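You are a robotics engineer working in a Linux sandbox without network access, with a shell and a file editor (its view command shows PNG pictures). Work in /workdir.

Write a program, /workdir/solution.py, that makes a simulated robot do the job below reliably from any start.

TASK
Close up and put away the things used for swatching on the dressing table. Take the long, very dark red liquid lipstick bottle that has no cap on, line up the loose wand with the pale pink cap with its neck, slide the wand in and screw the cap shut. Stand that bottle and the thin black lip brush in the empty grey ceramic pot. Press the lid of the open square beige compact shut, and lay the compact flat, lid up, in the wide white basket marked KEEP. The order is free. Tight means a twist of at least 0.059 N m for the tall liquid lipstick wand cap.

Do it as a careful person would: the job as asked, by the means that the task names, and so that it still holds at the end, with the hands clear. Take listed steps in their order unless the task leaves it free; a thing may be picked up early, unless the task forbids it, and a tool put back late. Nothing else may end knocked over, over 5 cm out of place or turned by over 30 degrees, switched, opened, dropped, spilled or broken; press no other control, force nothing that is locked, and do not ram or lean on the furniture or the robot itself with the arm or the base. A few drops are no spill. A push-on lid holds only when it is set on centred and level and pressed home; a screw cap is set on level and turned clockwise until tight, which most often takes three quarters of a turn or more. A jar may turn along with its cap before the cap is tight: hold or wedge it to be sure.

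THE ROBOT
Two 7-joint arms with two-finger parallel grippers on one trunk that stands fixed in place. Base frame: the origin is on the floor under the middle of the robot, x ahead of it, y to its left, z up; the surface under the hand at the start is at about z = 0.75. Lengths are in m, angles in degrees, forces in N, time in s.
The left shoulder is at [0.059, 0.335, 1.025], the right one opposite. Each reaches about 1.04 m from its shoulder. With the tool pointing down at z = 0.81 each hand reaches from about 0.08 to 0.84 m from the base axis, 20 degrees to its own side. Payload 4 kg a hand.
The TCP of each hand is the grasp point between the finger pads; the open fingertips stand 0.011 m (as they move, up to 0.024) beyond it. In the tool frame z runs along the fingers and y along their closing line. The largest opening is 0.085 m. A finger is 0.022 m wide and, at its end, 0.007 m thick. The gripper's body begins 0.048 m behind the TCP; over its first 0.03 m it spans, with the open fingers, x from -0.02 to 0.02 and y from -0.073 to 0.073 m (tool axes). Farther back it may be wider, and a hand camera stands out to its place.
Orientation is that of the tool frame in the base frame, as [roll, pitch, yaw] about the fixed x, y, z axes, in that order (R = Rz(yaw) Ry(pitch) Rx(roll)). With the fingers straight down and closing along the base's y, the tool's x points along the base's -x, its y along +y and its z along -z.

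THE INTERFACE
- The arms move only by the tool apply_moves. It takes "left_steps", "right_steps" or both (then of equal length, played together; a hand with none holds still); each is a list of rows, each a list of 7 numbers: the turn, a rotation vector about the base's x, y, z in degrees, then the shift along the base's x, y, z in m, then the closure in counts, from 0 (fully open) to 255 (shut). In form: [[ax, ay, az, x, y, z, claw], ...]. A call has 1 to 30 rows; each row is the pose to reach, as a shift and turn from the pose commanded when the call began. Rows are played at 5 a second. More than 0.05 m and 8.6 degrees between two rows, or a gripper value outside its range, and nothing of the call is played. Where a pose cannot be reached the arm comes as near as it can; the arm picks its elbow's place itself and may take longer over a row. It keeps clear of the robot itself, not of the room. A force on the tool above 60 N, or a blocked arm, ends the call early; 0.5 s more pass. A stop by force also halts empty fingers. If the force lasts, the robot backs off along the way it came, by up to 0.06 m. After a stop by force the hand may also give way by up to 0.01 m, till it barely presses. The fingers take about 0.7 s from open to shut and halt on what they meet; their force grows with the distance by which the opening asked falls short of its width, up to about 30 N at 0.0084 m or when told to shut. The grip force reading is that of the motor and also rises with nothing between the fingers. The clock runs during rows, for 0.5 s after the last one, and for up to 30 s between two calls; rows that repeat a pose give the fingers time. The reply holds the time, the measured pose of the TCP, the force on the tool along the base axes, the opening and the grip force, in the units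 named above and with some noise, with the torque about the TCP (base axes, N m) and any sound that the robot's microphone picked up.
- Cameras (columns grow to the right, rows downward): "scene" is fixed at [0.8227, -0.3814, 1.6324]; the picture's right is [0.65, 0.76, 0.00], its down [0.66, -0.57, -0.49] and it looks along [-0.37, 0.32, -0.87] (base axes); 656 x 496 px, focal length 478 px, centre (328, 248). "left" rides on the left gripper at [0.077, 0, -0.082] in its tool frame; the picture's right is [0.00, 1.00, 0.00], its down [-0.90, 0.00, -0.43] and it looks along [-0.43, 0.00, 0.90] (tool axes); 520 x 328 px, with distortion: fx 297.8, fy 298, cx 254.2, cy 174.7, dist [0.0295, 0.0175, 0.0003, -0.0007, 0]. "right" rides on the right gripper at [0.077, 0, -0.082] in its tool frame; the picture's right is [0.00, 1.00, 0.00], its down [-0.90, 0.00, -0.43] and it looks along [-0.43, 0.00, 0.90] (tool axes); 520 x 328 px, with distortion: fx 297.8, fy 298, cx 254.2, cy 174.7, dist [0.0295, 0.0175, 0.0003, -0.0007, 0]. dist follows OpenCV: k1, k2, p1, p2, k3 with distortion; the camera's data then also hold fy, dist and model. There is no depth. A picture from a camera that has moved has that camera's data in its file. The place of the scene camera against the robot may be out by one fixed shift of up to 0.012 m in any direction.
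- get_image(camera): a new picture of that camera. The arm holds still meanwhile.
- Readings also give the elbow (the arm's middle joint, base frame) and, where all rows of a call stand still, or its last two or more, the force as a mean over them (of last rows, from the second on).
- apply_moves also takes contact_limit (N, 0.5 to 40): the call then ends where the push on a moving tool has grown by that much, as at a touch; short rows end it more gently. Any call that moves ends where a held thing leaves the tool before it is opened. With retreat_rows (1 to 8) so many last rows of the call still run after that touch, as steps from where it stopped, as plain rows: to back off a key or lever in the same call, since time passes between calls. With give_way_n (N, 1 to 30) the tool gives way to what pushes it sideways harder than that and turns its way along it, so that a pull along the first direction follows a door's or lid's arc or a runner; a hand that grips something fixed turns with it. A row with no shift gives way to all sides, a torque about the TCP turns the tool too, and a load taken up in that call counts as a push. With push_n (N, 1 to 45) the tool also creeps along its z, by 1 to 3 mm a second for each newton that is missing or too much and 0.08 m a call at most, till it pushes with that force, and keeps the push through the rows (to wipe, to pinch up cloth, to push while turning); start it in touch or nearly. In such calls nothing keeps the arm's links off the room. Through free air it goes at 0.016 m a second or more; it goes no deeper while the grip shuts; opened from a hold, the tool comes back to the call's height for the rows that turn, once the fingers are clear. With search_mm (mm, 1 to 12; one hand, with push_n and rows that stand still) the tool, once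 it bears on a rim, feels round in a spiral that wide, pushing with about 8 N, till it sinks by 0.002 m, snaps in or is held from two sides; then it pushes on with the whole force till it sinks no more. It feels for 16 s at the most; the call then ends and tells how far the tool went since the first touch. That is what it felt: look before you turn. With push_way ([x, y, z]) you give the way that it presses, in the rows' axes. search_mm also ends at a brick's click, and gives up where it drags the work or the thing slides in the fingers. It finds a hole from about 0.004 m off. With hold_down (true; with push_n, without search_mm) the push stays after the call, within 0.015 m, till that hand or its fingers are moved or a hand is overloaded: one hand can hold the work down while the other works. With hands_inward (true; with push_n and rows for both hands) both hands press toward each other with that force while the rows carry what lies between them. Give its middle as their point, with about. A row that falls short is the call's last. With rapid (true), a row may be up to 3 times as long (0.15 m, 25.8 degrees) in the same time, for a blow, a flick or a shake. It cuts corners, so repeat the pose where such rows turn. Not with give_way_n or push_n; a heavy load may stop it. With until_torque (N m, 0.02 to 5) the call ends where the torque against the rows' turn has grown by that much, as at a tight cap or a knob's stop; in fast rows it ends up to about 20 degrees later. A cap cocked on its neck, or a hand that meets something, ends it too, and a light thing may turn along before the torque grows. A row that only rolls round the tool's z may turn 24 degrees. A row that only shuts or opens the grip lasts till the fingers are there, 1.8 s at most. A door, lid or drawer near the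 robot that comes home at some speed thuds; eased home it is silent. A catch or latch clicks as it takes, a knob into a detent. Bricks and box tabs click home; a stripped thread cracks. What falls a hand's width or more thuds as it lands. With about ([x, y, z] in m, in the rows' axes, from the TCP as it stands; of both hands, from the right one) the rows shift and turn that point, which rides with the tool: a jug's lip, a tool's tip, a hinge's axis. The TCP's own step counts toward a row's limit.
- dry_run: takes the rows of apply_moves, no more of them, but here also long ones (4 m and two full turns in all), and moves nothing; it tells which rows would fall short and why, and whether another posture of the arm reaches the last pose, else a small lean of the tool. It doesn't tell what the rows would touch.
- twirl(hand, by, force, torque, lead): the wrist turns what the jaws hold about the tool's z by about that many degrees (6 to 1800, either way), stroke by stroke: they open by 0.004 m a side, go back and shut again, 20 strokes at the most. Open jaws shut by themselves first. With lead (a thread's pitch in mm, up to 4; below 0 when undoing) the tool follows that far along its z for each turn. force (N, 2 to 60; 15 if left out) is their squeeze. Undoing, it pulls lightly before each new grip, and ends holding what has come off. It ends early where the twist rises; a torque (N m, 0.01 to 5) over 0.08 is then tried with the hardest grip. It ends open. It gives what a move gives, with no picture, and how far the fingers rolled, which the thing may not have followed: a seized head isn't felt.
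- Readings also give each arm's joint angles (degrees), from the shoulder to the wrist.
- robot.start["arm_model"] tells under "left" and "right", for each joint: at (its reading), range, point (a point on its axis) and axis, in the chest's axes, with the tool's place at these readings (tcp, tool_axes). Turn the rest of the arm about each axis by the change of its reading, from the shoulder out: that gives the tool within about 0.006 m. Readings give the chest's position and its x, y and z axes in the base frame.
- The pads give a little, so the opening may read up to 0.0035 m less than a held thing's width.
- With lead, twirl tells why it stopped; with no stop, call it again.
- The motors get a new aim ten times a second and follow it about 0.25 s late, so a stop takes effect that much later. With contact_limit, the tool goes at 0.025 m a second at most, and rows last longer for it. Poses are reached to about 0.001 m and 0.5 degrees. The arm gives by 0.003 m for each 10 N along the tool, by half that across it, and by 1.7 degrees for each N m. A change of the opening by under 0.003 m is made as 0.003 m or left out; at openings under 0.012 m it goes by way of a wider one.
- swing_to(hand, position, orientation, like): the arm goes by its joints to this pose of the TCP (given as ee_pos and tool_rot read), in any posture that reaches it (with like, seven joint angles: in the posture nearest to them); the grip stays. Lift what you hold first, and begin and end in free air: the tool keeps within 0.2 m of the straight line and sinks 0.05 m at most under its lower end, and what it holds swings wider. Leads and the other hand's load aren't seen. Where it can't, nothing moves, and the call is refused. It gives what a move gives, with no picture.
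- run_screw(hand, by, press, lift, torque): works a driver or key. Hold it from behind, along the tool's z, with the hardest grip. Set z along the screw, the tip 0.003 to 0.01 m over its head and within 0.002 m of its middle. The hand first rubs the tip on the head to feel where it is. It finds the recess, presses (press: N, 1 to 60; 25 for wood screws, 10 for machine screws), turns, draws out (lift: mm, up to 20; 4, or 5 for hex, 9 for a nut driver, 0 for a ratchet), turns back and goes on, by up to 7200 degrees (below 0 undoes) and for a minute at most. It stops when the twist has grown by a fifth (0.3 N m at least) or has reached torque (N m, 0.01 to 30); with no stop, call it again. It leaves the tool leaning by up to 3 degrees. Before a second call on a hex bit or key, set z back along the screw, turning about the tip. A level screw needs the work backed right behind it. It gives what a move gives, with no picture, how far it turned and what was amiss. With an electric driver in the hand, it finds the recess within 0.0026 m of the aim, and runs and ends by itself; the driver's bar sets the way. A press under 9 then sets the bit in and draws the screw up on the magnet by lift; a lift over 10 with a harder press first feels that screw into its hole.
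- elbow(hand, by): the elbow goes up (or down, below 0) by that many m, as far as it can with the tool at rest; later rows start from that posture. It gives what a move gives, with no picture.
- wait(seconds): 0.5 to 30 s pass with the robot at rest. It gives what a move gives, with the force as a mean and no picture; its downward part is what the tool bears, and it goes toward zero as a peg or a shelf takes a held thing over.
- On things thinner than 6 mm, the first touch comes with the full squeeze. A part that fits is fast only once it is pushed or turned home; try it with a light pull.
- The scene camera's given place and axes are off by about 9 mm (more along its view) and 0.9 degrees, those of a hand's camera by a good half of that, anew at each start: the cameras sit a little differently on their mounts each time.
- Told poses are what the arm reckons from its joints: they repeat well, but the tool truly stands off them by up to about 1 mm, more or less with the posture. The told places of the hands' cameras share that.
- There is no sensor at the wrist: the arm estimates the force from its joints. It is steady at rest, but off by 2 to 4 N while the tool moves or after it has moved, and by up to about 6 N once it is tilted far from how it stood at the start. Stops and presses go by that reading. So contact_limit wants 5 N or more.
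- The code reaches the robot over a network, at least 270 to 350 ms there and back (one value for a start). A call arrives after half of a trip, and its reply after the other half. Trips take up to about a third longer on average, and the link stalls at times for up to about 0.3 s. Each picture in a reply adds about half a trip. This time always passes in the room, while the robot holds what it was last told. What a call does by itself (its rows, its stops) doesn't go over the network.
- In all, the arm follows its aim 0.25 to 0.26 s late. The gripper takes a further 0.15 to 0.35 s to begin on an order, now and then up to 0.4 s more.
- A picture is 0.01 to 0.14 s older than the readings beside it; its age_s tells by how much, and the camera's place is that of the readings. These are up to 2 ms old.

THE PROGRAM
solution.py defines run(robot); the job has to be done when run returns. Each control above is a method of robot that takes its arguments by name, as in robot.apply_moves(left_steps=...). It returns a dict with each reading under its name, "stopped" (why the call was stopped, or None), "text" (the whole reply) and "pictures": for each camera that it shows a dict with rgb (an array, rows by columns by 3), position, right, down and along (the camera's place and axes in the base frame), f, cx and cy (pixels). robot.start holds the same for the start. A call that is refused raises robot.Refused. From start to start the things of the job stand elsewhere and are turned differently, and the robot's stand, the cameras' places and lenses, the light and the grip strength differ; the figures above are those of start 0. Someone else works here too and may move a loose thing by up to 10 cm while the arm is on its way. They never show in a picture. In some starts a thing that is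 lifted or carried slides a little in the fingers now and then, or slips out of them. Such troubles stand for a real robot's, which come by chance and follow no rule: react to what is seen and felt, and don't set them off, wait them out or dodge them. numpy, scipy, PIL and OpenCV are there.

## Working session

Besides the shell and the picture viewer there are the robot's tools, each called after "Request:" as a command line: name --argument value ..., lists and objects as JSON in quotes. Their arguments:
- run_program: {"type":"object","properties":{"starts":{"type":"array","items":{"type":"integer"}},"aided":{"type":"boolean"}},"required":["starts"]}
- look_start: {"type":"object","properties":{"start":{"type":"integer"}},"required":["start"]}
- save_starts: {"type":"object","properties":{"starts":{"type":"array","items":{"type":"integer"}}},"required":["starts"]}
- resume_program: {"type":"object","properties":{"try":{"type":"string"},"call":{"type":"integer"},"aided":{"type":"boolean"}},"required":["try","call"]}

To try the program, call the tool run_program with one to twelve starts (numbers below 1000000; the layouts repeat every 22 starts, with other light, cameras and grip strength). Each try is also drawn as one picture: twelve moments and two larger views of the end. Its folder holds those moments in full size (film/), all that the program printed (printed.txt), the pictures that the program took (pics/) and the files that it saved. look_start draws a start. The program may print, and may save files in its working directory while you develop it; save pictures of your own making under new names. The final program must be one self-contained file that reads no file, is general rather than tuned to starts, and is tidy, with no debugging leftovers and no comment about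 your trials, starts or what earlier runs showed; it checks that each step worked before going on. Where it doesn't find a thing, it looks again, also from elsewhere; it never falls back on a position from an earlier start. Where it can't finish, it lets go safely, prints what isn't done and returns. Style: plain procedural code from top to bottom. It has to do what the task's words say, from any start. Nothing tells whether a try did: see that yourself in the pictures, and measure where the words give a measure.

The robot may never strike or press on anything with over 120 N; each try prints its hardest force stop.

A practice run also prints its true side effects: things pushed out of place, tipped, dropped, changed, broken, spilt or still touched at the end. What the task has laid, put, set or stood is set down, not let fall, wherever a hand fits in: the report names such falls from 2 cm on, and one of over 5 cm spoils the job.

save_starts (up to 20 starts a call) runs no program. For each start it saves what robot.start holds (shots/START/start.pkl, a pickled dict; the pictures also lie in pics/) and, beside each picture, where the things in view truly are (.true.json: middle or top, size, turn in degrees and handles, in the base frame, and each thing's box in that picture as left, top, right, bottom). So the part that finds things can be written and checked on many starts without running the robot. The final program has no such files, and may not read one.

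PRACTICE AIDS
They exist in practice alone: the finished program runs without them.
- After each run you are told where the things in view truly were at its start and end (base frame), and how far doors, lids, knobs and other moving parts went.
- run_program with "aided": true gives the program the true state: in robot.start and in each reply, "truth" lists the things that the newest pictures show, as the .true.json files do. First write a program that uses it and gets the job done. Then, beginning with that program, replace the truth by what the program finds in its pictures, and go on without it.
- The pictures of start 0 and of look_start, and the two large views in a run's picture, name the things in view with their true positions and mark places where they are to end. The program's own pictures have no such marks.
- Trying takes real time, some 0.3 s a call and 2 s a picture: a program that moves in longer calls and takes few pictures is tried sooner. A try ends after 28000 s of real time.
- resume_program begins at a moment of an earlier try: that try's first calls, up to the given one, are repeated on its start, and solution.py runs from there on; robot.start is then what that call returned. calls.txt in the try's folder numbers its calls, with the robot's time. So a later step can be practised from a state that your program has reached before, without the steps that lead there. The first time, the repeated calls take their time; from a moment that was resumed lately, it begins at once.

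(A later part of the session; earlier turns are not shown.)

```bash
cd /workdir && cat src/e_flip.py && cat src/a_motion.py
```

```text
# dev only: turn the compact over once on purpose, then stow it
_lid_up = lid_up; _n = [0]
def lid_up(view, place):
    _n[0] += 1; r = _lid_up(view, place); log("    = lid_up", _n[0], r); return r and _n[0] > 1
def close_lipstick(robot): return True
def stand_in_pot(robot, name): return True
"""Close the compact and the liquid lipstick, and put them and the lip brush away.

Things are found by fitting small colour models to the pictures of the hand cameras. A place is a point
and a direction; a pose is the TCP's position p and the tool's axes. Each step checks its own result and
is tried again, from a new look, if a thing has moved or slipped.
"""
import itertools

import cv2
import numpy as np
from scipy.ndimage import map_coordinates
from scipy.spatial.transform import Rotation

AHEAD, LEFT, UP = np.eye(3)
SIDE, OTHER = {"left": 1, "right": -1}, {"left": "right", "right": "left"}
TABLE = 0.75
WIDEST = 0.085
UPPER_ARM, FOREARM, WRIST_TO_TCP = 0.421, 0.314, 0.31
REST_POSTURE = [0, 10, 0, 104, 0, 65, 5]

COMPACT_HALF, COMPACT_BASE, COMPACT_SHUT, LID_OPEN = 0.034, 0.009, 0.015, 80
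BASKET_HALF, BASKET_HEIGHT = (0.128, 0.088), 0.056
POT_RADIUS, POT_BORE, POT_HEIGHT, POT_FLOOR = 0.033, 0.029, 0.085, 0.004
LENGTH = {"bottle": 0.092, "wand": 0.094, "capped bottle": 0.106, "brush": 0.148}
RADIUS = {"bottle": 0.0085, "wand": 0.0085, "capped bottle": 0.0085, "brush": 0.0035}
WAND_DEPTH = 0.077      # of the wand's tip in the bottle when the cap sits on the thread
THREAD_PITCH = 2.0      # mm
SNUG, TIGHT = 0.075, 0.12   # N m

# How a rod is taken: the distance from its first end, which way the tool's x runs along it, the fingers' lean.
BODY_GRIP, WAND_GRIP = (0.045, 1, 0), (0.010, 1, 40)
POT_GRIPS = {"capped bottle": (0.098, -1, 40), "brush": (0.104, -1, 40)}
UPRIGHT_GRIPS = {"capped bottle": POT_GRIPS["capped bottle"], "compact": (0.015, -1, 40)}
CARRY_POINTS = {"bottle": (0.045, 0.015, 0.07), "capped bottle": (0.045, 0.015, 0.095),
                "wand": (0.012,), "brush": (0.078, 0.04, 0.115)}

HOVER = 0.06    # height of the last look before the fingers go down
OVER_POT = {"capped bottle": 0.102, "brush": 0.122}    # foot heights that clear the rim, and the lipstick in the pot
ROOM = 0.015    # kept between the hand or its load and other things
TOUCH = 5       # N
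UNSEEN, LIKELY, SURE = 0.5, 0.72, 0.83     # fits of a model to a picture

readings = {}   # the robot's newest readings
openings = {}   # hand -> the opening that its fingers are told to keep
mounts = {}     # hand -> true less told place of its camera, in the tool frame
places = {}     # thing on the table -> (point, direction) as last seen
missing = {}    # thing that was looked for in vain -> where it was expected
holds = {}      # hand -> (thing, its point, its direction) in the tool frame
takes = []      # the poses at which a hand has set out to take something
facts = {}      # the table's front edge, and how far the job has come


# ---------------------------------------------------------------- geometry

def unit(v):
    v = np.asarray(v, float)
    return v / np.maximum(np.linalg.norm(v, axis=-1, keepdims=True), 1e-12)


def heading(azimuth, elevation=0.0):
    a, e = np.radians([azimuth, elevation])
    return np.array([np.cos(e) * np.cos(a), np.cos(e) * np.sin(a), np.sin(e)])


def azimuth_of(v):
    return np.degrees(np.arctan2(v[1], v[0]))


def angle_between(a, b):
    return np.degrees(np.arccos(np.clip(unit(a) @ unit(b), -1, 1)))


def turn(axis, degrees):
    return cv2.Rodrigues(unit(axis) * np.radians(degrees))[0]


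def frame(z, x):
    """Axes with this z, and with x as near as may be to the given one."""
    z = unit(z)
    x = unit(x - z * np.dot(x, z))
    return np.column_stack([x, np.cross(z, x), z])


def rectangle(half_x, half_y, z, count=20):
    t = np.linspace(-1, 1, count)
    sides = [(t, t * 0 + s) for s in (-1, 1)] + [(t * 0 + s, t) for s in (-1, 1)]
    return np.vstack([np.column_stack([x * half_x, y * half_y, t * 0 + z]) for x, y in sides])


def circle(radius, z, count=36):
    a = np.linspace(0, 2 * np.pi, count, endpoint=False)
    return np.column_stack([radius * np.cos(a), radius * np.sin(a), a * 0 + z])


def open_lid(points):
    """From the compact's lid lying shut to the lid standing open."""
    hinge = np.array([-COMPACT_HALF, 0, COMPACT_BASE])
    return hinge + (points - hinge) @ turn(-LEFT, LID_OPEN).T


def middle(name, place):
    return place[0] + place[1] * LENGTH.get(name, 0) / 2


def placed(points, place):
    """Points of a thing on the table, from its own axes into the base frame."""
    return place[0] + points @ frame(UP, place[1]).T


# ---------------------------------------------------------------- arms and grippers

def note(reply):
    readings.update(reply)
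    return reply


def pose(hand):
    """The TCP's position and the tool's axes, as last read."""
    axes = Rotation.from_euler("xyz", readings[hand + "_tool_rot"], degrees=True).as_matrix()
    return np.array(readings[hand + "_ee_pos"], float), axes


def shoulder(hand):
    return np.array(readings["chest position"]) + [0.059, 0.335 * SIDE[hand], 0]


def fingertip(opening):
    """How far the fingertips stand beyond the TCP."""
    return np.interp(opening, [0, 0.018, 0.035, 0.05, 0.065, WIDEST], [0.024, 0.0243, 0.0232, 0.0212, 0.018, 0.011])


def lean_and_yaw(hand, p, axes):
    """The tool's lean from straight down, its yaw, and the yaw at the middle of the wrist's range."""
    lean = unit(np.cross(-UP, axes[:, 2])) * np.radians(angle_between(-UP, axes[:, 2]))
    yaw = azimuth_of(cv2.Rodrigues(-lean)[0] @ axes[:, 0])
    neutral = azimuth_of(p - 0.15 * axes[:, 2] - shoulder(hand)) - 25 * SIDE[hand]
    return lean, neutral + (yaw - neutral + 180) % 360 - 180, neutral


def strain(hand, p, axes):
    """How awkward a pose is: near 0 at ease, 1 at the end of a joint's range or far over on the other arm's side."""
    arm = p - WRIST_TO_TCP * axes[:, 2] - shoulder(hand)
    span = np.linalg.norm(arm)
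    droop = np.arccos(np.clip((span ** 2 + FOREARM ** 2 - UPPER_ARM ** 2) / (2 * span * FOREARM), -1, 1))
    forearm = heading(azimuth_of(arm), np.degrees(np.arcsin(arm[2] / span) - droop))
    _, yaw, neutral = lean_and_yaw(hand, p, axes)
    return max(abs(span - 0.48) / 0.24, abs(yaw - neutral) / 165, angle_between(forearm, axes[:, 2]) / 115,
               -SIDE[hand] * p[1] / 0.3) ** 8


def hand_boxes(opening):
    """The hand as boxes (low corner, high corner) in the tool frame, for y >= 0."""
    y, tip = opening / 2, fingertip(opening)
    return np.array([
        [[-0.011, y, tip - 0.04], [0.011, y + 0.008, tip]],
        [[-0.011, y, tip - 0.04], [0.011, y + 0.014, tip - 0.012]],
        [[-0.016, y, -0.06], [0.016, y + 0.027, tip - 0.04]],
        [[-0.02, 0, -0.08], [0.02, 0.063 + 0.25 * y, -0.048]],
        [[-0.075, 0, -0.14], [0.1, 0.045, -0.065]]])


def outline(name, place):
    """Points on a thing that the hand has to keep off."""
    if name == "basket":
        points = np.vstack([rectangle(*np.subtract(BASKET_HALF, 0.15 * d), BASKET_HEIGHT - d) for d in (0, 0.02, 0.04)])
    elif name == "pot":
        points = np.vstack([circle(POT_RADIUS, z, 16) for z in np.arange(POT_HEIGHT, 0, -0.02)])
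    elif name in LENGTH:
        points = rectangle(LENGTH[name] / 2, RADIUS[name], 0.003, 10) + AHEAD * LENGTH[name] / 2
    else:
        points = rectangle(COMPACT_HALF, COMPACT_HALF, COMPACT_SHUT, 7)
        if name == "open compact":
            points = np.vstack([points, open_lid(points)])
    return placed(points, place)


def obstacles(but=None):
    return np.vstack([[9 * AHEAD]] + [outline(name, place) for name, place in places.items() if name != but])


def clearance(points, boxes):
    """The least distance of these points from boxes that are mirrored in y; below 0 inside them."""
    points = np.column_stack([points[:, 0], abs(points[:, 1]), points[:, 2]])
    beyond = np.maximum(boxes[:, None, 0] - points, points - boxes[:, None, 1])
    return (np.linalg.norm(np.maximum(beyond, 0), axis=2) + np.minimum(beyond.max(axis=2), 0)).min()


def crowding(p, axes, opening, points):
    """How near the hand comes to these points: 0 with room to spare, 1 at a touch, more inside."""
    return max(0.0, 1 - clearance((points - p) @ axes, hand_boxes(opening)) / ROOM) ** 2


def effort(hand, p, axes, opening, points):
    """The cost of coming down to a pose: under 1 it is within reach and clear of the points."""
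    return max(strain(hand, p, axes), strain(hand, p + 0.1 * UP, axes)) + crowding(p, axes, opening, points)


def course(hand, start, goal, step):
    """Poses from start to goal that keep the wrist's roll in range, and a held thing's foot on a straight line."""
    (lean0, yaw0, _), (lean1, yaw1, _) = lean_and_yaw(hand, *start), lean_and_yaw(hand, *goal)
    if abs(yaw1 - yaw0) > 340:
        yaw1 -= np.copysign(360, yaw1 - yaw0)
    turning = np.degrees(np.linalg.norm(lean1 - lean0)) + abs(yaw1 - yaw0)
    count = int(np.ceil(max(1, np.linalg.norm(goal[0] - start[0]) / step, turning / 8)))
    foot, poses = holds[hand][1] if hand in holds else np.zeros(3), []
    for t in np.arange(1, count + 1) / count:
        axes = cv2.Rodrigues(lean0 + (lean1 - lean0) * t)[0] @ frame(-UP, heading(yaw0 + (yaw1 - yaw0) * t))
        poses.append(((1 - t) * (start[0] + start[1] @ foot) + t * (goal[0] + goal[1] @ foot) - axes @ foot, axes))
    return poses


def headroom(hand, *stops):
    """How far a way through these poses has to be raised for the hand and its load to clear what is on the table."""
    name, origin, way = holds[hand]
    half, radius = RADIUS.get(name, COMPACT_HALF), RADIUS.get(name, 0)
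    load = np.array([[[-half, 0, -radius], [LENGTH.get(name, 0) + half, half, radius]]])
    poses, points = [each for leg in zip(stops, stops[1:]) for each in course(hand, *leg, ROOM)], obstacles()
    for lift in np.arange(ROOM, 0.12, 0.006):
        local = np.vstack([(points - p - lift * UP) @ axes for p, axes in poses])
        if min(clearance(local, hand_boxes(2 * half)),
               clearance((local - origin) @ frame(np.cross(way, LEFT), way), load)) > ROOM:
            break
    return lift


def closure(hand):
    return int(np.clip(round(255 * (1 - openings[hand] / WIDEST)), 0, 255))


def move(robot, hand, p, axes=None, step=0.04, **options):
    """Move straight to a pose; False if something stopped the hand on the way."""
    start = pose(hand)
    step = min(step, 0.015) if hand in holds else step
    poses = course(hand, start, (p, start[1] if axes is None else axes), step)
    while poses:
        part, poses = poses[:22], poses[22:]
        rows = [[*Rotation.from_matrix(a @ start[1].T).as_rotvec(degrees=True).tolist(),
                 *(q - start[0]).tolist(), closure(hand)] for q, a in part]
        reply = note(robot.apply_moves(**{hand + "_steps": rows}, **options))
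        if reply["stopped"] or np.linalg.norm(pose(hand)[0] - part[-1][0]) > 0.01:
            return False
        start = part[-1]
    return True


def shift(robot, hand, by, **options):
    return move(robot, hand, pose(hand)[0] + by, **options)


def rise(robot, hand, level):
    return pose(hand)[0][2] > level - 0.003 or shift(robot, hand, UP * (level - pose(hand)[0][2]), step=0.025)


def travel(robot, hand, p, axes, level=TABLE + 0.13):
    """Go to a pose by way of a level above the things on the table."""
    over = np.array([p[0], p[1], max(p[2], level)])
    return rise(robot, hand, level) and move(robot, hand, over, axes) and (p[2] >= level or move(robot, hand, p, axes))


def carry(robot, hand, p, axes):
    """Bring the held thing above a pose at which it would touch the table: low, and round things if there is room."""
    start, goal = pose(hand), (p, axes)
    routes = [[goal]]
    for yaw, lane in itertools.product((0, -30, 30), (0.14, 0.115, 0.095, 0.08, 0.065)):
        corners = [(np.r_[min(q[0], facts["edge"] + lane), q[1:]], turn(UP, yaw) @ a) for q, a in (start, goal)]
        routes.append(corners + [goal])
    route = min(routes, key=lambda stops: (
        headroom(hand, start, *stops) + 0.2 * max(strain(hand, *stop) for stop in stops)))
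    lift = headroom(hand, start, *route)
    return (rise(robot, hand, min(p[2], TABLE + 0.025) + lift)
            and all(move(robot, hand, q + lift * UP, a) for q, a in route))


def feel(robot, hand, p, axes, way=-UP):
    """Go this way to where a touch is due, slowly at the last; how far short of there the hand stopped."""
    for ahead, step in ((-0.009, 0.005), (0.008, 0.002)):
        for _ in range(2):
            arrived = move(robot, hand, p + ahead * way, axes, step, contact_limit=TOUCH)
            short = (p - pose(hand)[0]) @ way
            if short < 0.003 or not all(map(still_held, holds)):
                return short
            if arrived:
                break
        else:
            break
    return short


def still_held(hand):
    """Whether the fingers are as far apart as the thing that they should hold is wide."""
    width = 2 * RADIUS.get(holds[hand][0], COMPACT_HALF)
    return width - 0.004 < readings[hand + "_grip_width"] < width + 0.003


def set_fingers(robot, hand, opening):
    openings[hand] = opening
    note(robot.apply_moves(**{hand + "_steps": [[0, 0, 0, 0, 0, 0, closure(hand)]]}))


def tilted(along, tilt):
    """Tool axes with x toward a level direction and the fingers leaning that way."""
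    return frame(heading(azimuth_of(along), tilt - 90), along)


def table_grip(point, along, tilt, width):
    """The pose at which the pads, this far apart, lie on both sides of a point and just touch the table."""
    axes = tilted(along, tilt)
    sin, cos = axes[2, 0], -axes[2, 2]
    height = fingertip(width) * cos + 0.011 * abs(sin)
    p = point - along * (fingertip(width) * sin - np.clip(0.03 * sin, -0.007, 0.007))
    return np.array([p[0], p[1], TABLE + height]), axes


def rest_pose(hand):
    return np.array([0.42, 0.38 * SIDE[hand], TABLE + 0.25]), tilted(AHEAD, 0)


def unwind(robot, hand):
    """Swing to the rest pose, with the elbow up and the wrist in the middle of its range."""
    p, axes = rest_pose(hand)
    try:
        note(robot.swing_to(hand=hand, position=p.tolist(), like=REST_POSTURE,
                            orientation=Rotation.from_matrix(axes).as_euler("xyz", degrees=True).tolist()))
    except robot.Refused:
        travel(robot, hand, p, axes)


def park(robot, hand):
    """Bring an empty hand to rest, out of the other one's way."""
    if hand not in holds and np.linalg.norm(pose(hand)[0] - rest_pose(hand)[0]) > 0.02:
        arrived = travel(robot, hand, *rest_pose(hand))
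        twisted = abs(np.subtract(readings[hand + "_joint angles"], REST_POSTURE)).max() > 35
        if pose(hand)[0][2] > TABLE + 0.12 and (twisted or not arrived):
            unwind(robot, hand)


def make_room(robot, hand):
    park(robot, OTHER[hand])
```

```bash
cd /workdir && sed -n 1,340p src/d_task.py
```

```text
# ---------------------------------------------------------------- looking

def photograph(robot, hand):
    return robot.get_image(camera=hand)["pictures"][hand]


def look(robot, hand):
    return make_view(hand, photograph(robot, hand))


def overhead(x, y, height):
    """The pose at which the hand's camera looks straight down on this spot."""
    axes = tilted(AHEAD, 25)
    return np.array([x, y, TABLE + height]) - axes @ [0.077, 0, -0.082], axes


def look_down(robot, point, height, hand=None):
    """A view from above a point, with the camera kept off the tall things at the back."""
    goal = overhead(np.clip(point[0], facts["edge"] + 0.04, facts["edge"] + 0.32), point[1], height)
    hand = hand or min(SIDE, key=lambda h: strain(h, *goal) + np.linalg.norm(pose(h)[0] - goal[0]))
    make_room(robot, hand)
    openings[hand] = WIDEST
    travel(robot, hand, *goal)
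    return look(robot, hand)


def survey(robot):
    """Measure the cameras' mounts and the table's edge, and take a first look for everything."""
    views = []
    first = {hand: in_tool_frame(hand, robot.start["pictures"][hand]) for hand in SIDE}
    for hand in SIDE:
        unwind(robot, hand)
    for hand in SIDE:
        make_room(robot, hand)
        move(robot, hand, *overhead(0.68, 0.17 * SIDE[hand] - 0.04, 0.45))
        picture, opening = photograph(robot, hand), readings[hand + "_grip_width"]
        mounts[hand] = find_mount([(first[hand], opening), (in_tool_frame(hand, picture), opening)])
        views.append(make_view(hand, picture))
        move(robot, hand, *overhead(0.44, 0.15 * SIDE[hand], 0.4))
        views.append(look(robot, hand))
    facts["edge"] = find_edge(views[1::2])
    for name in ("basket", "pot", "open compact", "bottle", "wand", "brush"):
        score, place = max((find_on_table(view, name) for view in views), key=lambda fit: fit[0])
        if score > LIKELY:
            places[name] = place


def best_of(view, names):
    return max(((*find_on_table(view, name), name) for name in names), key=lambda fit: fit[0])


def confirm(robot, names, point):
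    """Look from straight above for one of these things at about this point; its name, or None."""
    for _ in range(3):
        view = look_down(robot, point, {"basket": 0.42, "pot": 0.33}.get(names[0], 0.28))
        score, place, name = best_of(view, names)
        if score < LIKELY:
            return None
        centred = np.linalg.norm((middle(name, place) - point)[:2]) < 0.03
        if centred and (score > SURE or name in ("basket", "pot")):
            places[name] = place
            return name
        if centred:
            return None
        point = middle(name, place)
    return None


def locate(robot, *names):
    """Find one of these things, where it was last seen or else anywhere on the table; its name, or None."""
    missing.update({name: middle(name, places.pop(name)) for name in names if name in places})
    last = [missing[name] for name in names if name in missing]
    found = last and confirm(robot, names, last[0])
    spots = [np.array([facts["edge"] + x, y, TABLE]) for x in (0.08, 0.28) for y in (0, -0.25, 0.25)]
    for spot in sorted(spots, key=lambda spot: np.linalg.norm(spot - last[0]) if last else 0):
        if found:
            break
        score, place, name = best_of(look_down(robot, spot, 0.4), names)
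        found = score > LIKELY and confirm(robot, names, middle(name, place))
    for name in names if found else ():
        missing.pop(name, None)
    return found or None


def still_there(view, name):
    """A last view from close by sharpens a thing's place, or tells that it has gone."""
    score, place = fit_near(view, name, places[name])
    there = score > 0.55 and np.linalg.norm(place[0] - places[name][0]) < 0.012
    if there:
        places[name] = place
    return there


# ---------------------------------------------------------------- taking and laying down

def opening_for(name):
    return 2 * RADIUS.get(name, COMPACT_HALF) + 0.015


def closing_room(name):
    """How far the fingertips keep off the table, since they reach farther as they shut."""
    return fingertip(opening_for(name) - 0.015) - fingertip(opening_for(name)) + 0.0012


def grip_pose(name, place, grip):
    at, way, tilt = grip
    return table_grip(place[0] + at * place[1], way * place[1], tilt, opening_for(name))


def grip_effort(hand, name, place, grip, points):
    """The cost of taking a thing so; it grows with each earlier try of the same grip at the same place."""
    p, axes = grip_pose(name, place, grip)
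    repeats = sum(np.linalg.norm(p - q) < 0.02 and np.trace(axes.T @ other) > 2.98 for q, other in takes)
    return effort(hand, p, axes, opening_for(name), points) + 0.15 * repeats ** 2


def held(hand, at=0.0):
    """A point on the held thing's axis and the direction of that axis, in the base frame."""
    p, axes = pose(hand)
    _, origin, way = holds[hand]
    return p + axes @ (origin + at * way), axes @ way


def holding(hand, at, point, way, toward_hand=UP):
    """The pose that brings this point of the held thing to that place and direction."""
    _, origin, own_way = holds[hand]
    axes = frame(way, toward_hand) @ frame(own_way, -UP).T
    return point - axes @ (origin + at * own_way), axes


def out_from_rim(name, place):
    """The level shift that brings a thing beside the basket out from under its flared rim."""
    if "basket" in places:
        axes = frame(UP, places["basket"][1])[:, :2]
        local = (outline(name, place) - places["basket"][0]) @ axes
        depths = np.add(BASKET_HALF, 0.008) - abs(local)
        depth = depths[(depths > 0).all(axis=1)].max(axis=0, initial=0)
        if depth.min() < 0.024:
            return (axes * depth * np.sign(local.mean(axis=0)))[:, np.argmin(depth)]
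    return np.zeros(3)


def take(robot, hand, name, grip):
    """Pick a thing up from the table, which the fingertips feel for first."""
    make_room(robot, hand)
    openings[hand] = opening_for(name)
    p, axes = grip_pose(name, places[name], grip)
    takes.append((p, axes))
    if not travel(robot, hand, p + HOVER * UP, axes) or not still_there(look(robot, hand), name):
        return False
    p, axes = grip_pose(name, places[name], grip)
    if not move(robot, hand, p + 0.03 * UP, axes, contact_limit=2 * TOUCH) or feel(robot, hand, p, axes) > 0.004:
        return False
    move(robot, hand, np.array([p[0], p[1], pose(hand)[0][2] + closing_room(name)]), axes)
    set_fingers(robot, hand, 0)
    p, axes = pose(hand)
    point, way = places.pop(name)
    holds[hand] = (name, (point - p) @ axes * [1, 0, 1], unit(way @ axes * [1, 0, 1]))
    if not still_held(hand):
        release(robot, hand)
        return False
    away = out_from_rim(name, (point, way))
    return not away.any() or shift(robot, hand, away + 0.003 * UP, step=0.005)


def upright_pose(name, place, side):
    """The origin of a thing that stands on its end, and the pose that takes it from this side."""
    origin = place[0] + (COMPACT_HALF * UP - COMPACT_SHUT / 2 * side if name == "compact" else 0)
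    lying = (TABLE + RADIUS.get(name, 0)) * UP
    p, axes = grip_pose(name, (lying, AHEAD), UPRIGHT_GRIPS[name])
    return origin, origin + frame(side, UP) @ (p - lying + closing_room(name) * UP), frame(side, UP) @ axes


def take_upright(robot, name):
    """If a missing thing has landed on its end, take it from the side, so that it can be laid down flat."""
    if not confirm(robot, ["upright " + name], missing[name]):
        return
    place = places.pop("upright " + name)
    points, opening = obstacles(), opening_for(name)
    sides = [turn(UP, yaw) @ place[1] for yaw in range(0, 360, 180 if name == "compact" else 20)]
    hand, side = min(itertools.product(SIDE, sides), key=lambda option: (
        effort(option[0], *upright_pose(name, place, option[1])[1:], opening, points) + 0.1 * option[1][0]))
    origin, p, axes = upright_pose(name, place, side)
    make_room(robot, hand)
    openings[hand] = opening
    if travel(robot, hand, p + HOVER * UP, axes) and move(robot, hand, p, axes, step=0.005, contact_limit=2 * TOUCH):
        set_fingers(robot, hand, 0)
        holds[hand] = (name, (origin - p) @ axes, UP @ axes)
        shift(robot, hand, 0.02 * UP)


def release(robot, hand):
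    """Open the fingers, and expect the thing on the table below."""
    point, way = held(hand)
    name = holds.pop(hand)[0]
    places[name] = (np.array([point[0], point[1], TABLE + RADIUS.get(name, 0)]), heading(azimuth_of(way)))
    set_fingers(robot, hand, min(WIDEST, max(opening_for(name) - 0.004, readings[hand + "_grip_width"] + 0.008)))


def lay(robot, hand, place):
    """Carry the held thing to a place, and let go once it rests there."""
    p, axes = holding(hand, 0, *place)
    if not carry(robot, hand, p, axes) or feel(robot, hand, p, axes) > 0.015 or not still_held(hand):
        return False
    shift(robot, hand, 0.001 * UP)
    release(robot, hand)
    return shift(robot, hand, HOVER * UP, step=0.02)


def free_place(name, cost):
    """The place on the table that costs least, with room around the thing and well away from the edge."""
    points, options = obstacles(name), []
    for x, y, yaw in itertools.product((0.085, 0.11, 0.135, 0.16), np.arange(-0.3, 0.31, 0.05), range(0, 360, 30)):
        centre = np.array([facts["edge"] + x, y, TABLE + RADIUS.get(name, 0)])
        place = (centre - heading(yaw) * LENGTH.get(name, 0) / 2, heading(yaw))
        gap = np.linalg.norm(points[:, None, :2] - outline(name, place)[::3, :2], axis=2).min()
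        if gap > ROOM:
            options.append((cost(place, points) + 10 * max(0, 0.05 - gap) + 4 * abs(x - 0.15), place))
    return min(options, key=lambda option: option[0])[1]


def carry_effort(name, start, goal):
    return np.linalg.norm((middle(name, goal) - middle(name, start))[:2]) + angle_between(goal[1], start[1]) / 1000


def lay_aside(robot, hand, next_effort=lambda place, points: 0):
    """Lay the held thing on a free spot, if need be one that suits the next step."""
    name, start = holds[hand][0], held(hand)
    return lay(robot, hand, free_place(name, lambda place, points: (
        effort(hand, *holding(hand, 0, *place), opening_for(name), points)
        + next_effort(place, points) + carry_effort(name, start, place))))


def lay_ready(robot, name, hand, grip, least_y=-1.0):
    """Find a rod and, if this hand could not take it so as it lies, lay it where it can."""
    def next_effort(place, points):
        return grip_effort(hand, name, place, grip, points) + 20 * max(0, least_y - middle(name, place)[1])

    def moving_effort(option):
        mover, at, _, tilt = option
        return (grip_effort(mover, name, places[name], option[1:], obstacles(name))
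                + 0.2 * (mover != hand) + 0.5 * (at != CARRY_POINTS[name][0]) + tilt / 60)

    if not locate(robot, name):
        return False
    if next_effort(places[name], obstacles(name)) < 0.5:
        return True
    mover, *moving_grip = min(itertools.product(SIDE, CARRY_POINTS[name], (1, -1), (0, 20)), key=moving_effort)
    return take(robot, mover, name, moving_grip) and lay_aside(robot, mover, next_effort)


def free_hands(robot):
    """Lay down whatever is still held, and bring both hands to rest."""
    for hand in SIDE:
        if hand in holds and not still_held(hand):
            release(robot, hand)
    for hand in SIDE:
        for _ in range(3):
            if hand in holds and still_held(hand):
                make_room(robot, hand)
                lay_aside(robot, hand)
        if hand in holds:
            if still_held(hand):
                feel(robot, hand, pose(hand)[0] * [1, 1, 0] + (TABLE + 0.025) * UP, pose(hand)[1])
            release(robot, hand)
    for hand in SIDE:
        park(robot, hand)


# ---------------------------------------------------------------- the compact

def lid_push(place, angle, yaw):
    """The pose at which the shut fingers bear on the back of the lid, near its free edge, at this lid angle."""
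    reach = 0.058 * heading(0, angle) + 0.005 * heading(0, angle + 90)
    finger = 0.011 if yaw == 0 else 0.007
    p = placed(reach + [-COMPACT_HALF - finger, 0, COMPACT_BASE + fingertip(0)], place)
    return p, tilted(turn(UP, yaw) @ place[1], 0)


def shut_compact(robot):
    """Push the lid down along its arc, press it home and see that it stays shut."""
    name = locate(robot, "open compact", "compact")
    if not name:
        return False
    angles = (97, 80, 65, 50, 35, 20, 10) if name == "open compact" else (50, 35, 20, 10)
    points = obstacles(name)
    hand, yaw = min(itertools.product(SIDE, (0, 90, -90)), key=lambda option: sum(
        effort(option[0], *lid_push(places[name], angle, option[1]), 0, points) for angle in (angles[0], 0))
        + 0.3 * np.linalg.norm(pose(option[0])[0] - places[name][0]))
    make_room(robot, hand)
    openings[hand] = 0
    p, axes = lid_push(places[name], angles[0], yaw)
    if not travel(robot, hand, p + 0.018 * UP, axes) or not still_there(look(robot, hand), name):
        return False
    for angle in angles:
        if not move(robot, hand, *lid_push(places[name], angle, yaw), step=0.005, contact_limit=2 * TOUCH):
            return False
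    p, axes = lid_push(places[name], 0, yaw)
    for force in (6, 12, 24):
        readings["heard"] = ""
        touched = not move(robot, hand, p - 0.012 * UP, axes, step=0.002, contact_limit=force)
        height = pose(hand)[0][2] - p[2]
        if "click" in str(readings["heard"]) or (touched and force > 6 and -0.004 < height < 0.002):
            places["compact"] = places.pop(name)
            return rise(robot, hand, TABLE + 0.13) and locate(robot, "compact", "open compact") == "compact"
    return False


def seen_in_basket(robot):
    """Whether the compact lies shut and lid up on the basket's floor."""
    view = look_down(robot, places["basket"][0], 0.42)
    (score, compact), (basket_score, basket) = (find_on_table(view, name) for name in ("compact", "basket"))
    if score < SURE or basket_score < LIKELY or not lid_up(view, compact):
        return False
    corners = (outline("compact", compact) - basket[0]) @ frame(UP, basket[1])
    return (abs(corners[:, :2]) < np.subtract(BASKET_HALF, 0.006)).all()


def compact_plan():
    """The best hand, lean of the fingers, side to take the compact by, and place for it in the basket."""
    def easiest(hand, tilt, options):
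        return min(((extra + 2 * grip_effort(hand, "compact", place, (0, 1, tilt), points), place)
                    for extra, place in options), key=lambda option: option[0])

    points, plans = obstacles("compact"), []
    (centre, way), basket = places["compact"], places["basket"]
    quarters = [turn(UP, yaw) for yaw in (0, 90, 180, 270)]
    sides = [(0, (centre, quarter @ way)) for quarter in quarters]
    spots = [(3 * np.hypot(x, 2 * y), (placed(np.array([x, y, 0.002]), basket), quarter @ basket[1]))
             for x in (-0.04, -0.02, 0, 0.02, 0.04) for y in (-0.02, 0, 0.02) for quarter in quarters]
    for hand, tilt in itertools.product(SIDE, (0, 10, 20)):
        (taking, side), (laying, spot) = easiest(hand, tilt, sides), easiest(hand, tilt, spots)
        plans.append((taking + laying + tilt / 40, hand, tilt, side, spot))
    return min(plans, key=lambda plan: plan[0])[1:]


def turn_over(robot, giver):
    """Pass the compact to the other hand, which takes it from the opposite face."""
```

```bash
cd /workdir && sed -n 341,680p src/d_task.py
```

```text
    taker, toward = OTHER[giver], SIDE[giver] * LEFT
    meeting, depth = np.array([facts["edge"] + 0.13, 0, TABLE + 0.16]), fingertip(2 * COMPACT_HALF) + 0.002
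    p, axes = meeting + (COMPACT_SHUT - depth) * toward, frame(toward, AHEAD)
    openings[taker] = WIDEST
    if (travel(robot, giver, *holding(giver, 0, meeting, UP, toward)) and travel(robot, taker, p - HOVER * toward, axes)
            and move(robot, taker, p, axes, step=0.005, contact_limit=2 * TOUCH)):
        set_fingers(robot, taker, 0)
        holds[taker] = ("compact", depth * UP, AHEAD)
        del holds[giver]
        set_fingers(robot, giver, WIDEST)
        shift(robot, giver, HOVER * toward, step=0.02)


def stow_compact(robot):
    """Shut the compact and lay it in the basket, lid up."""
    if not facts["lid shut"] or locate(robot, "compact", "open compact") != "compact":
        facts["lid shut"] = shut_compact(robot)
    if not facts["lid shut"]:
        return False
    view = look_down(robot, places["compact"][0], 0.28)
    if not still_there(view, "compact") or not locate(robot, "basket"):
        return False
    upside_down = not lid_up(view, places["compact"])
    hand, tilt, places["compact"], spot = compact_plan()
    if not take(robot, hand, "compact", (0, 1, tilt)):
        return False
    if upside_down:
        turn_over(robot, hand)
        return False
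    return rise(robot, hand, TABLE + BASKET_HEIGHT + 0.035) and lay(robot, hand, spot) and seen_in_basket(robot)


# ---------------------------------------------------------------- the liquid lipstick

def bottle_poses(spot):
    """The right hand's poses over a spot: with the neck toward the wand, and with the bottle near upright."""
    lying, upright = heading(150, 20), heading(85, 65)
    return (holding("right", LENGTH["bottle"], spot + 0.07 * UP, lying, turn(lying, -55) @ frame(lying, UP)[:, 0]),
            holding("right", 0, spot + 0.006 * UP - 0.03 * LEFT, upright))


def lowered(hand, p, axes):
    """The pose under this one at which the held rod touches the table."""
    name, origin, way = holds[hand]
    lowest = min((p + axes @ (origin + at * way))[2] for at in (0, LENGTH[name])) - RADIUS[name]
    return p - (lowest - TABLE) * UP, axes


def work_spot():
    """A spot well in from the edge with room for both hands; bare table behind the neck counts more after a miss."""
    points = obstacles()

    def cost(spot):
        clutter = sum(max(0, 0.04 - np.linalg.norm((points - spot)[:, :2] - behind, axis=1).min())
                      for behind in ([0.058, 0.066], [0.04, 0.095], [0, -0.044]))
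        goals = bottle_poses(spot)
        low = lowered("right", *goals[0])
        return (sum(effort("right", *goal, 0.02, points) for goal in goals) + 3 * headroom("right", low, low)
                + (3 + 10 * facts["misses"]) * clutter + abs(spot[1] + 0.1) + 3 * abs(spot[0] - facts["edge"] - 0.185))

    return min(table_grid(facts["edge"] + 0.085, facts["edge"] + 0.19, 0.18, TABLE, 0.02).reshape(-1, 3), key=cost)


def wand_pose(gap):
    """The left hand's pose with the wand in line with the bottle and its tip this far before the neck."""
    mouth, way = held("right", LENGTH["bottle"])
    return holding("left", LENGTH["wand"], mouth + gap * way, -way, turn(way, 30) @ frame(way, UP)[:, 0])


def present(robot, hand, p, axes):
    """Carry a rod low over the table till it is under this pose, and raise it only there."""
    return carry(robot, hand, *lowered(hand, p, axes)) and move(robot, hand, p, axes)


def line_up(robot, spot):
    """Bring the wand's tip right before the neck, as both hand cameras see it."""
    gap = 0.02
    for _ in range(7):
        if gap > 0.01 and not move(robot, "right", *bottle_poses(spot)[0]):
            return False
        if not move(robot, "left", *wand_pose(gap)):
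            return False
        views = [look(robot, hand) for hand in SIDE]
        fits = [fit_hold(hand, views, "held " + holds[hand][0]) for hand in SIDE]
        (mouth, way), (tip, wand_way) = held("right", LENGTH["bottle"]), held("left", LENGTH["wand"])
        seen = min(score for score, _ in fits) > LIKELY
        in_line = np.linalg.norm(np.cross(tip - mouth, way)) < 0.002 and angle_between(way, -wand_way) < 4
        if seen and in_line and gap < 0.01:
            return True
        if not seen and max(moved for _, moved in fits) < 0.003 and gap < 0.01:
            return False
        gap = 0.02 if max(moved for _, moved in fits) > 0.01 else 0.006
    return False


def insert_wand(robot, spot):
    """Slide the wand in till its cap sits on the neck, and let go of the cap."""
    for _ in range(3):
        if not line_up(robot, spot):
            facts["misses"] += 1
            return False
        way = held("right")[1]
        if move(robot, "left", *wand_pose(-0.012), step=0.002, contact_limit=TOUCH):
            home = feel(robot, "left", *wand_pose(-WAND_DEPTH), -way) < 0.004
            if still_held("right") and (home or not still_held("left")):
                del holds["left"]
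                holds["right"] = ("capped bottle", *holds["right"][1:])
                set_fingers(robot, "left", opening_for("wand"))
                return shift(robot, "left", -0.08 * pose("left")[1][:, 2], step=0.02)
        if not all(map(still_held, holds)) or not move(robot, "left", *wand_pose(0.02), step=0.01):
            return False
    return False


def cap_pose(gap):
    """The left hand's pose in line with the cap, this far back from gripping it."""
    top, way = held("right", LENGTH["capped bottle"])
    return top + (0.009 + gap) * way, frame(-way, heading(10))


def twist_cap(robot, degrees, torque):
    """Turn the cap by up to so many degrees; whether the twist rose to this torque."""
    openings["left"] = opening_for("wand")
    move(robot, "left", *cap_pose(0), step=0.01)
    lead = THREAD_PITCH if degrees > 0 else -THREAD_PITCH
    reply = note(robot.twirl(hand="left", by=degrees, force=15, lead=lead, torque=torque))
    facts["turned"] += np.copysign(reply.get("fingers rolled", 0), degrees)
    return "twist" in (reply["stopped"] or "")


def seat_cap(robot):
    """Push the cap along the bottle till it bears on the neck."""
    set_fingers(robot, "left", 0)
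    if readings["left_grip_width"] < RADIUS["wand"]:
        return False
    seated = not move(robot, "left", *cap_pose(-0.02), step=0.002, contact_limit=TOUCH)
    set_fingers(robot, "left", opening_for("wand"))
    return seated and still_held("right")


def tighten_cap(robot):
    """Turn the cap till it stands the full twist; one that binds within three quarters of a turn is cocked."""
    for _ in range(12):
        if twist_cap(robot, 120, SNUG):
            snug_at = facts["turned"]
            if twist_cap(robot, 60, TIGHT) and facts["turned"] - snug_at < 30:
                if facts["turned"] > 270:
                    return True
                for _ in range(int(facts["turned"] // 60) + 1):
                    twist_cap(robot, -60, 2 * TIGHT)
                facts["turned"] = 0.0
                return False
        if not still_held("right"):
            break
    return False


def screw_cap(robot, spot):
    """Hold the bottle near upright just over the table, and screw its cap tight."""
    p, axes = bottle_poses(spot)[1]
    if not rise(robot, "left", TABLE + 0.2) or not move(robot, "right", p + 0.01 * UP, axes):
        return False
    move(robot, "right", p, axes, step=0.003, contact_limit=TOUCH)
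    openings["left"] = opening_for("wand")
    for _ in range(3):
        if not still_held("right") or not move(robot, "left", *cap_pose(0.045)):
            return False
        score, moved = fit_hold("right", [look(robot, hand) for hand in SIDE], "top of capped bottle")
        if moved < 0.008:
            break
    tight = (score > 0.6 and move(robot, "left", *cap_pose(0), step=0.005, contact_limit=2 * TOUCH)
             and seat_cap(robot) and tighten_cap(robot))
    set_fingers(robot, "left", opening_for("wand"))
    move(robot, "left", *cap_pose(0.05), step=0.01)
    return tight and still_held("right")


def close_lipstick(robot):
    """Slide the wand into the bottle, unless it is in already, screw the cap tight and lay the lipstick down."""
    name = locate(robot, "capped bottle", "bottle")
    if name == "capped bottle":
        if not lay_ready(robot, name, "right", BODY_GRIP) or not take(robot, "right", name, BODY_GRIP):
            return False
        spot = work_spot()
        rise(robot, "right", TABLE + 0.1)
    else:
        if not lay_ready(robot, "wand", "left", WAND_GRIP, 0.18) or not lay_ready(robot, "bottle", "right", BODY_GRIP):
            return False
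        if not take(robot, "right", "bottle", BODY_GRIP):
            return False
        spot = work_spot()
        if not present(robot, "right", *bottle_poses(spot)[0]) or not take(robot, "left", "wand", WAND_GRIP):
            return False
        if not present(robot, "left", *wand_pose(0.03)) or not insert_wand(robot, spot):
            return False
    if not screw_cap(robot, spot):
        return False
    make_room(robot, "right")
    lay_aside(robot, "right", lambda place, points: grip_effort(
        "right", "capped bottle", place, POT_GRIPS["capped bottle"], points))
    return True


# ---------------------------------------------------------------- the pot

def seen_in_pot(robot, name):
    """Look at the pot from both sides and from above till the rod shows in it."""
    for offset in (0.13, -0.13, 0):
        score, top = find_in_pot(look_down(robot, places["pot"][0] + offset * LEFT, 0.38, "right"), name)
        if score > (LIKELY + SURE) / 2:
            facts["top of " + name] = top
            missing.pop(name, None)
            return True
    return False


def pot_pose(offset, height, side):
    """The pose with the rod upright, its foot at this offset and height in the pot, and the hand on this side."""
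    return holding("right", 0, places["pot"][0] + offset + height * UP, UP, side)


def beside(side):
    return 0.06 * side + 0.05 * np.cross(UP, side)


def pot_side(name):
    """The side from which the right hand reaches into the pot most easily."""
    points = obstacles("pot")
    return min((heading(yaw) for yaw in range(110, 200, 10)), key=lambda side: (
        effort("right", *pot_pose(0, POT_FLOOR, side), 0.03, points)
        + strain("right", *pot_pose(beside(side), OVER_POT[name], side)) + angle_between(side, -AHEAD) / 100))


def pot_spots(side):
    """Where to stand a rod, best first: clear of the lipstick, and off the far half, which a handle may overhang."""
    if "top of capped bottle" not in facts:
        return [0.006 * LEFT - 0.004 * AHEAD, -0.005 * AHEAD]
    top = facts["top of capped bottle"]
    cap = places["pot"][0] + top + np.vstack([circle(RADIUS["bottle"], z, 12) for z in (0, -0.01, -0.02)])
    return sorted((0.016 * heading(yaw) for yaw in range(90, 271, 20)), key=lambda spot: (
        crowding(*pot_pose(spot, POT_FLOOR, side), 0.012, cap) - 50 * np.linalg.norm((spot - top)[:2])))[:4]


def carry_to_pot(robot, name, side):
    """Turn the rod upright, carry it low to the pot's side, and only there lift it above the rim."""
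    here, points = (held("right", 0.05)[0] - places["pot"][0]) * [1, 1, 0], obstacles()
    p, axes = min((pot_pose(here, 0, turn(UP, -yaw) @ side) for yaw in range(0, 100, 10)),
                  key=lambda upright: effort("right", *upright, 0.02, points))
    lift = headroom("right", pose("right"), (p, axes), pot_pose(beside(side), 0, side)) + 0.008
    stops = [(p + lift * UP, axes), *(pot_pose(beside(side), height, side) for height in (lift, OVER_POT[name]))]
    return shift(robot, "right", lift * UP) and all(move(robot, "right", *stop) for stop in stops)


def lower_into_pot(robot, name, side):
    """Lower the rod till it stands on the pot's floor, hidden by the wall, or else bring it back beside the pot."""
    for spot in pot_spots(side):
        if not move(robot, "right", *pot_pose(spot, OVER_POT[name], side), step=0.02):
            break
        short = feel(robot, "right", *pot_pose(spot, POT_FLOOR, side))
        outside = match(look(robot, "right"), "foot of " + name, *(row[None] for row in held("right")), 0.003)[0] > 0.6
        if short < 0.012 and not outside and still_held("right"):
            return True
        move(robot, "right", *pot_pose(spot, OVER_POT[name] + min(short, 0.03), side), step=0.02)
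        if outside or not still_held("right"):
            break
    shift(robot, "right", beside(side))
    return False


def stand_in_pot(robot, name):
    """Take a rod near its top, turn it upright and set it down in the pot."""
    if not locate(robot, "pot"):
        return False
    if not lay_ready(robot, name, "right", POT_GRIPS[name]):
        return name not in places and not holds and seen_in_pot(robot, name)
    if not take(robot, "right", name, POT_GRIPS[name]):
        return False
    side, as_taken, from_above = pot_side(name), holds["right"], places["pot"]
    if not carry_to_pot(robot, name, side):
        return False
    view = look(robot, "right")
    score, slid = fit_hold("right", [view], "foot of " + name)
    if score < LIKELY or slid > 0.009 or not still_there(view, "pot"):
        return False
    holds["right"], places["pot"] = as_taken, from_above
    if not lower_into_pot(robot, name, side):
        return False
    release(robot, "right")
    del places[name]
    shift(robot, "right", -0.07 * pose("right")[1][:, 2], step=0.01)
    rise(robot, "right", TABLE + 0.21)
    return seen_in_pot(robot, name)


# ---------------------------------------------------------------- the job

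def attempt(robot, step, *arguments):
    """Try a step till it has worked; each try starts with empty hands and a new look."""
    for _ in range(10):
        try:
            worked = step(robot, *arguments)
        except robot.Refused as refusal:
            print("A move was refused:", refusal)
            worked = False
        free_hands(robot)
        if worked:
            return True
        for name in sorted(UPRIGHT_GRIPS.keys() & missing.keys()):
            take_upright(robot, name)
            free_hands(robot)
    return False


def run(robot):
    for store in (readings, mounts, places, missing, holds, takes, facts):
        store.clear()
    note(robot.start)
    openings.update(left=WIDEST, right=WIDEST)
    facts.update({"edge": 0.42, "lid shut": False, "misses": 0, "turned": 0.0})
    survey(robot)
    compact = attempt(robot, stow_compact)
    cap = attempt(robot, close_lipstick)
    bottle = cap and attempt(robot, stand_in_pot, "capped bottle")
    brush = attempt(robot, stand_in_pot, "brush")

    # What was put away first has to be there still.
    if bottle and not ("pot" in places and seen_in_pot(robot, "capped bottle")):
        bottle = attempt(robot, stand_in_pot, "capped bottle")
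    if compact and not seen_in_basket(robot):
        compact = attempt(robot, stow_compact)
    free_hands(robot)

    jobs = {"shut the compact": facts["lid shut"], "lay the compact in the basket": compact,
            "screw the lipstick shut": cap, "stand the lipstick in the pot": bottle,
            "stand the brush in the pot": brush}
    undone = [job for job, done in jobs.items() if not done]
    print("Not done: " + "; ".join(undone) + "." if undone else "Done.")
```

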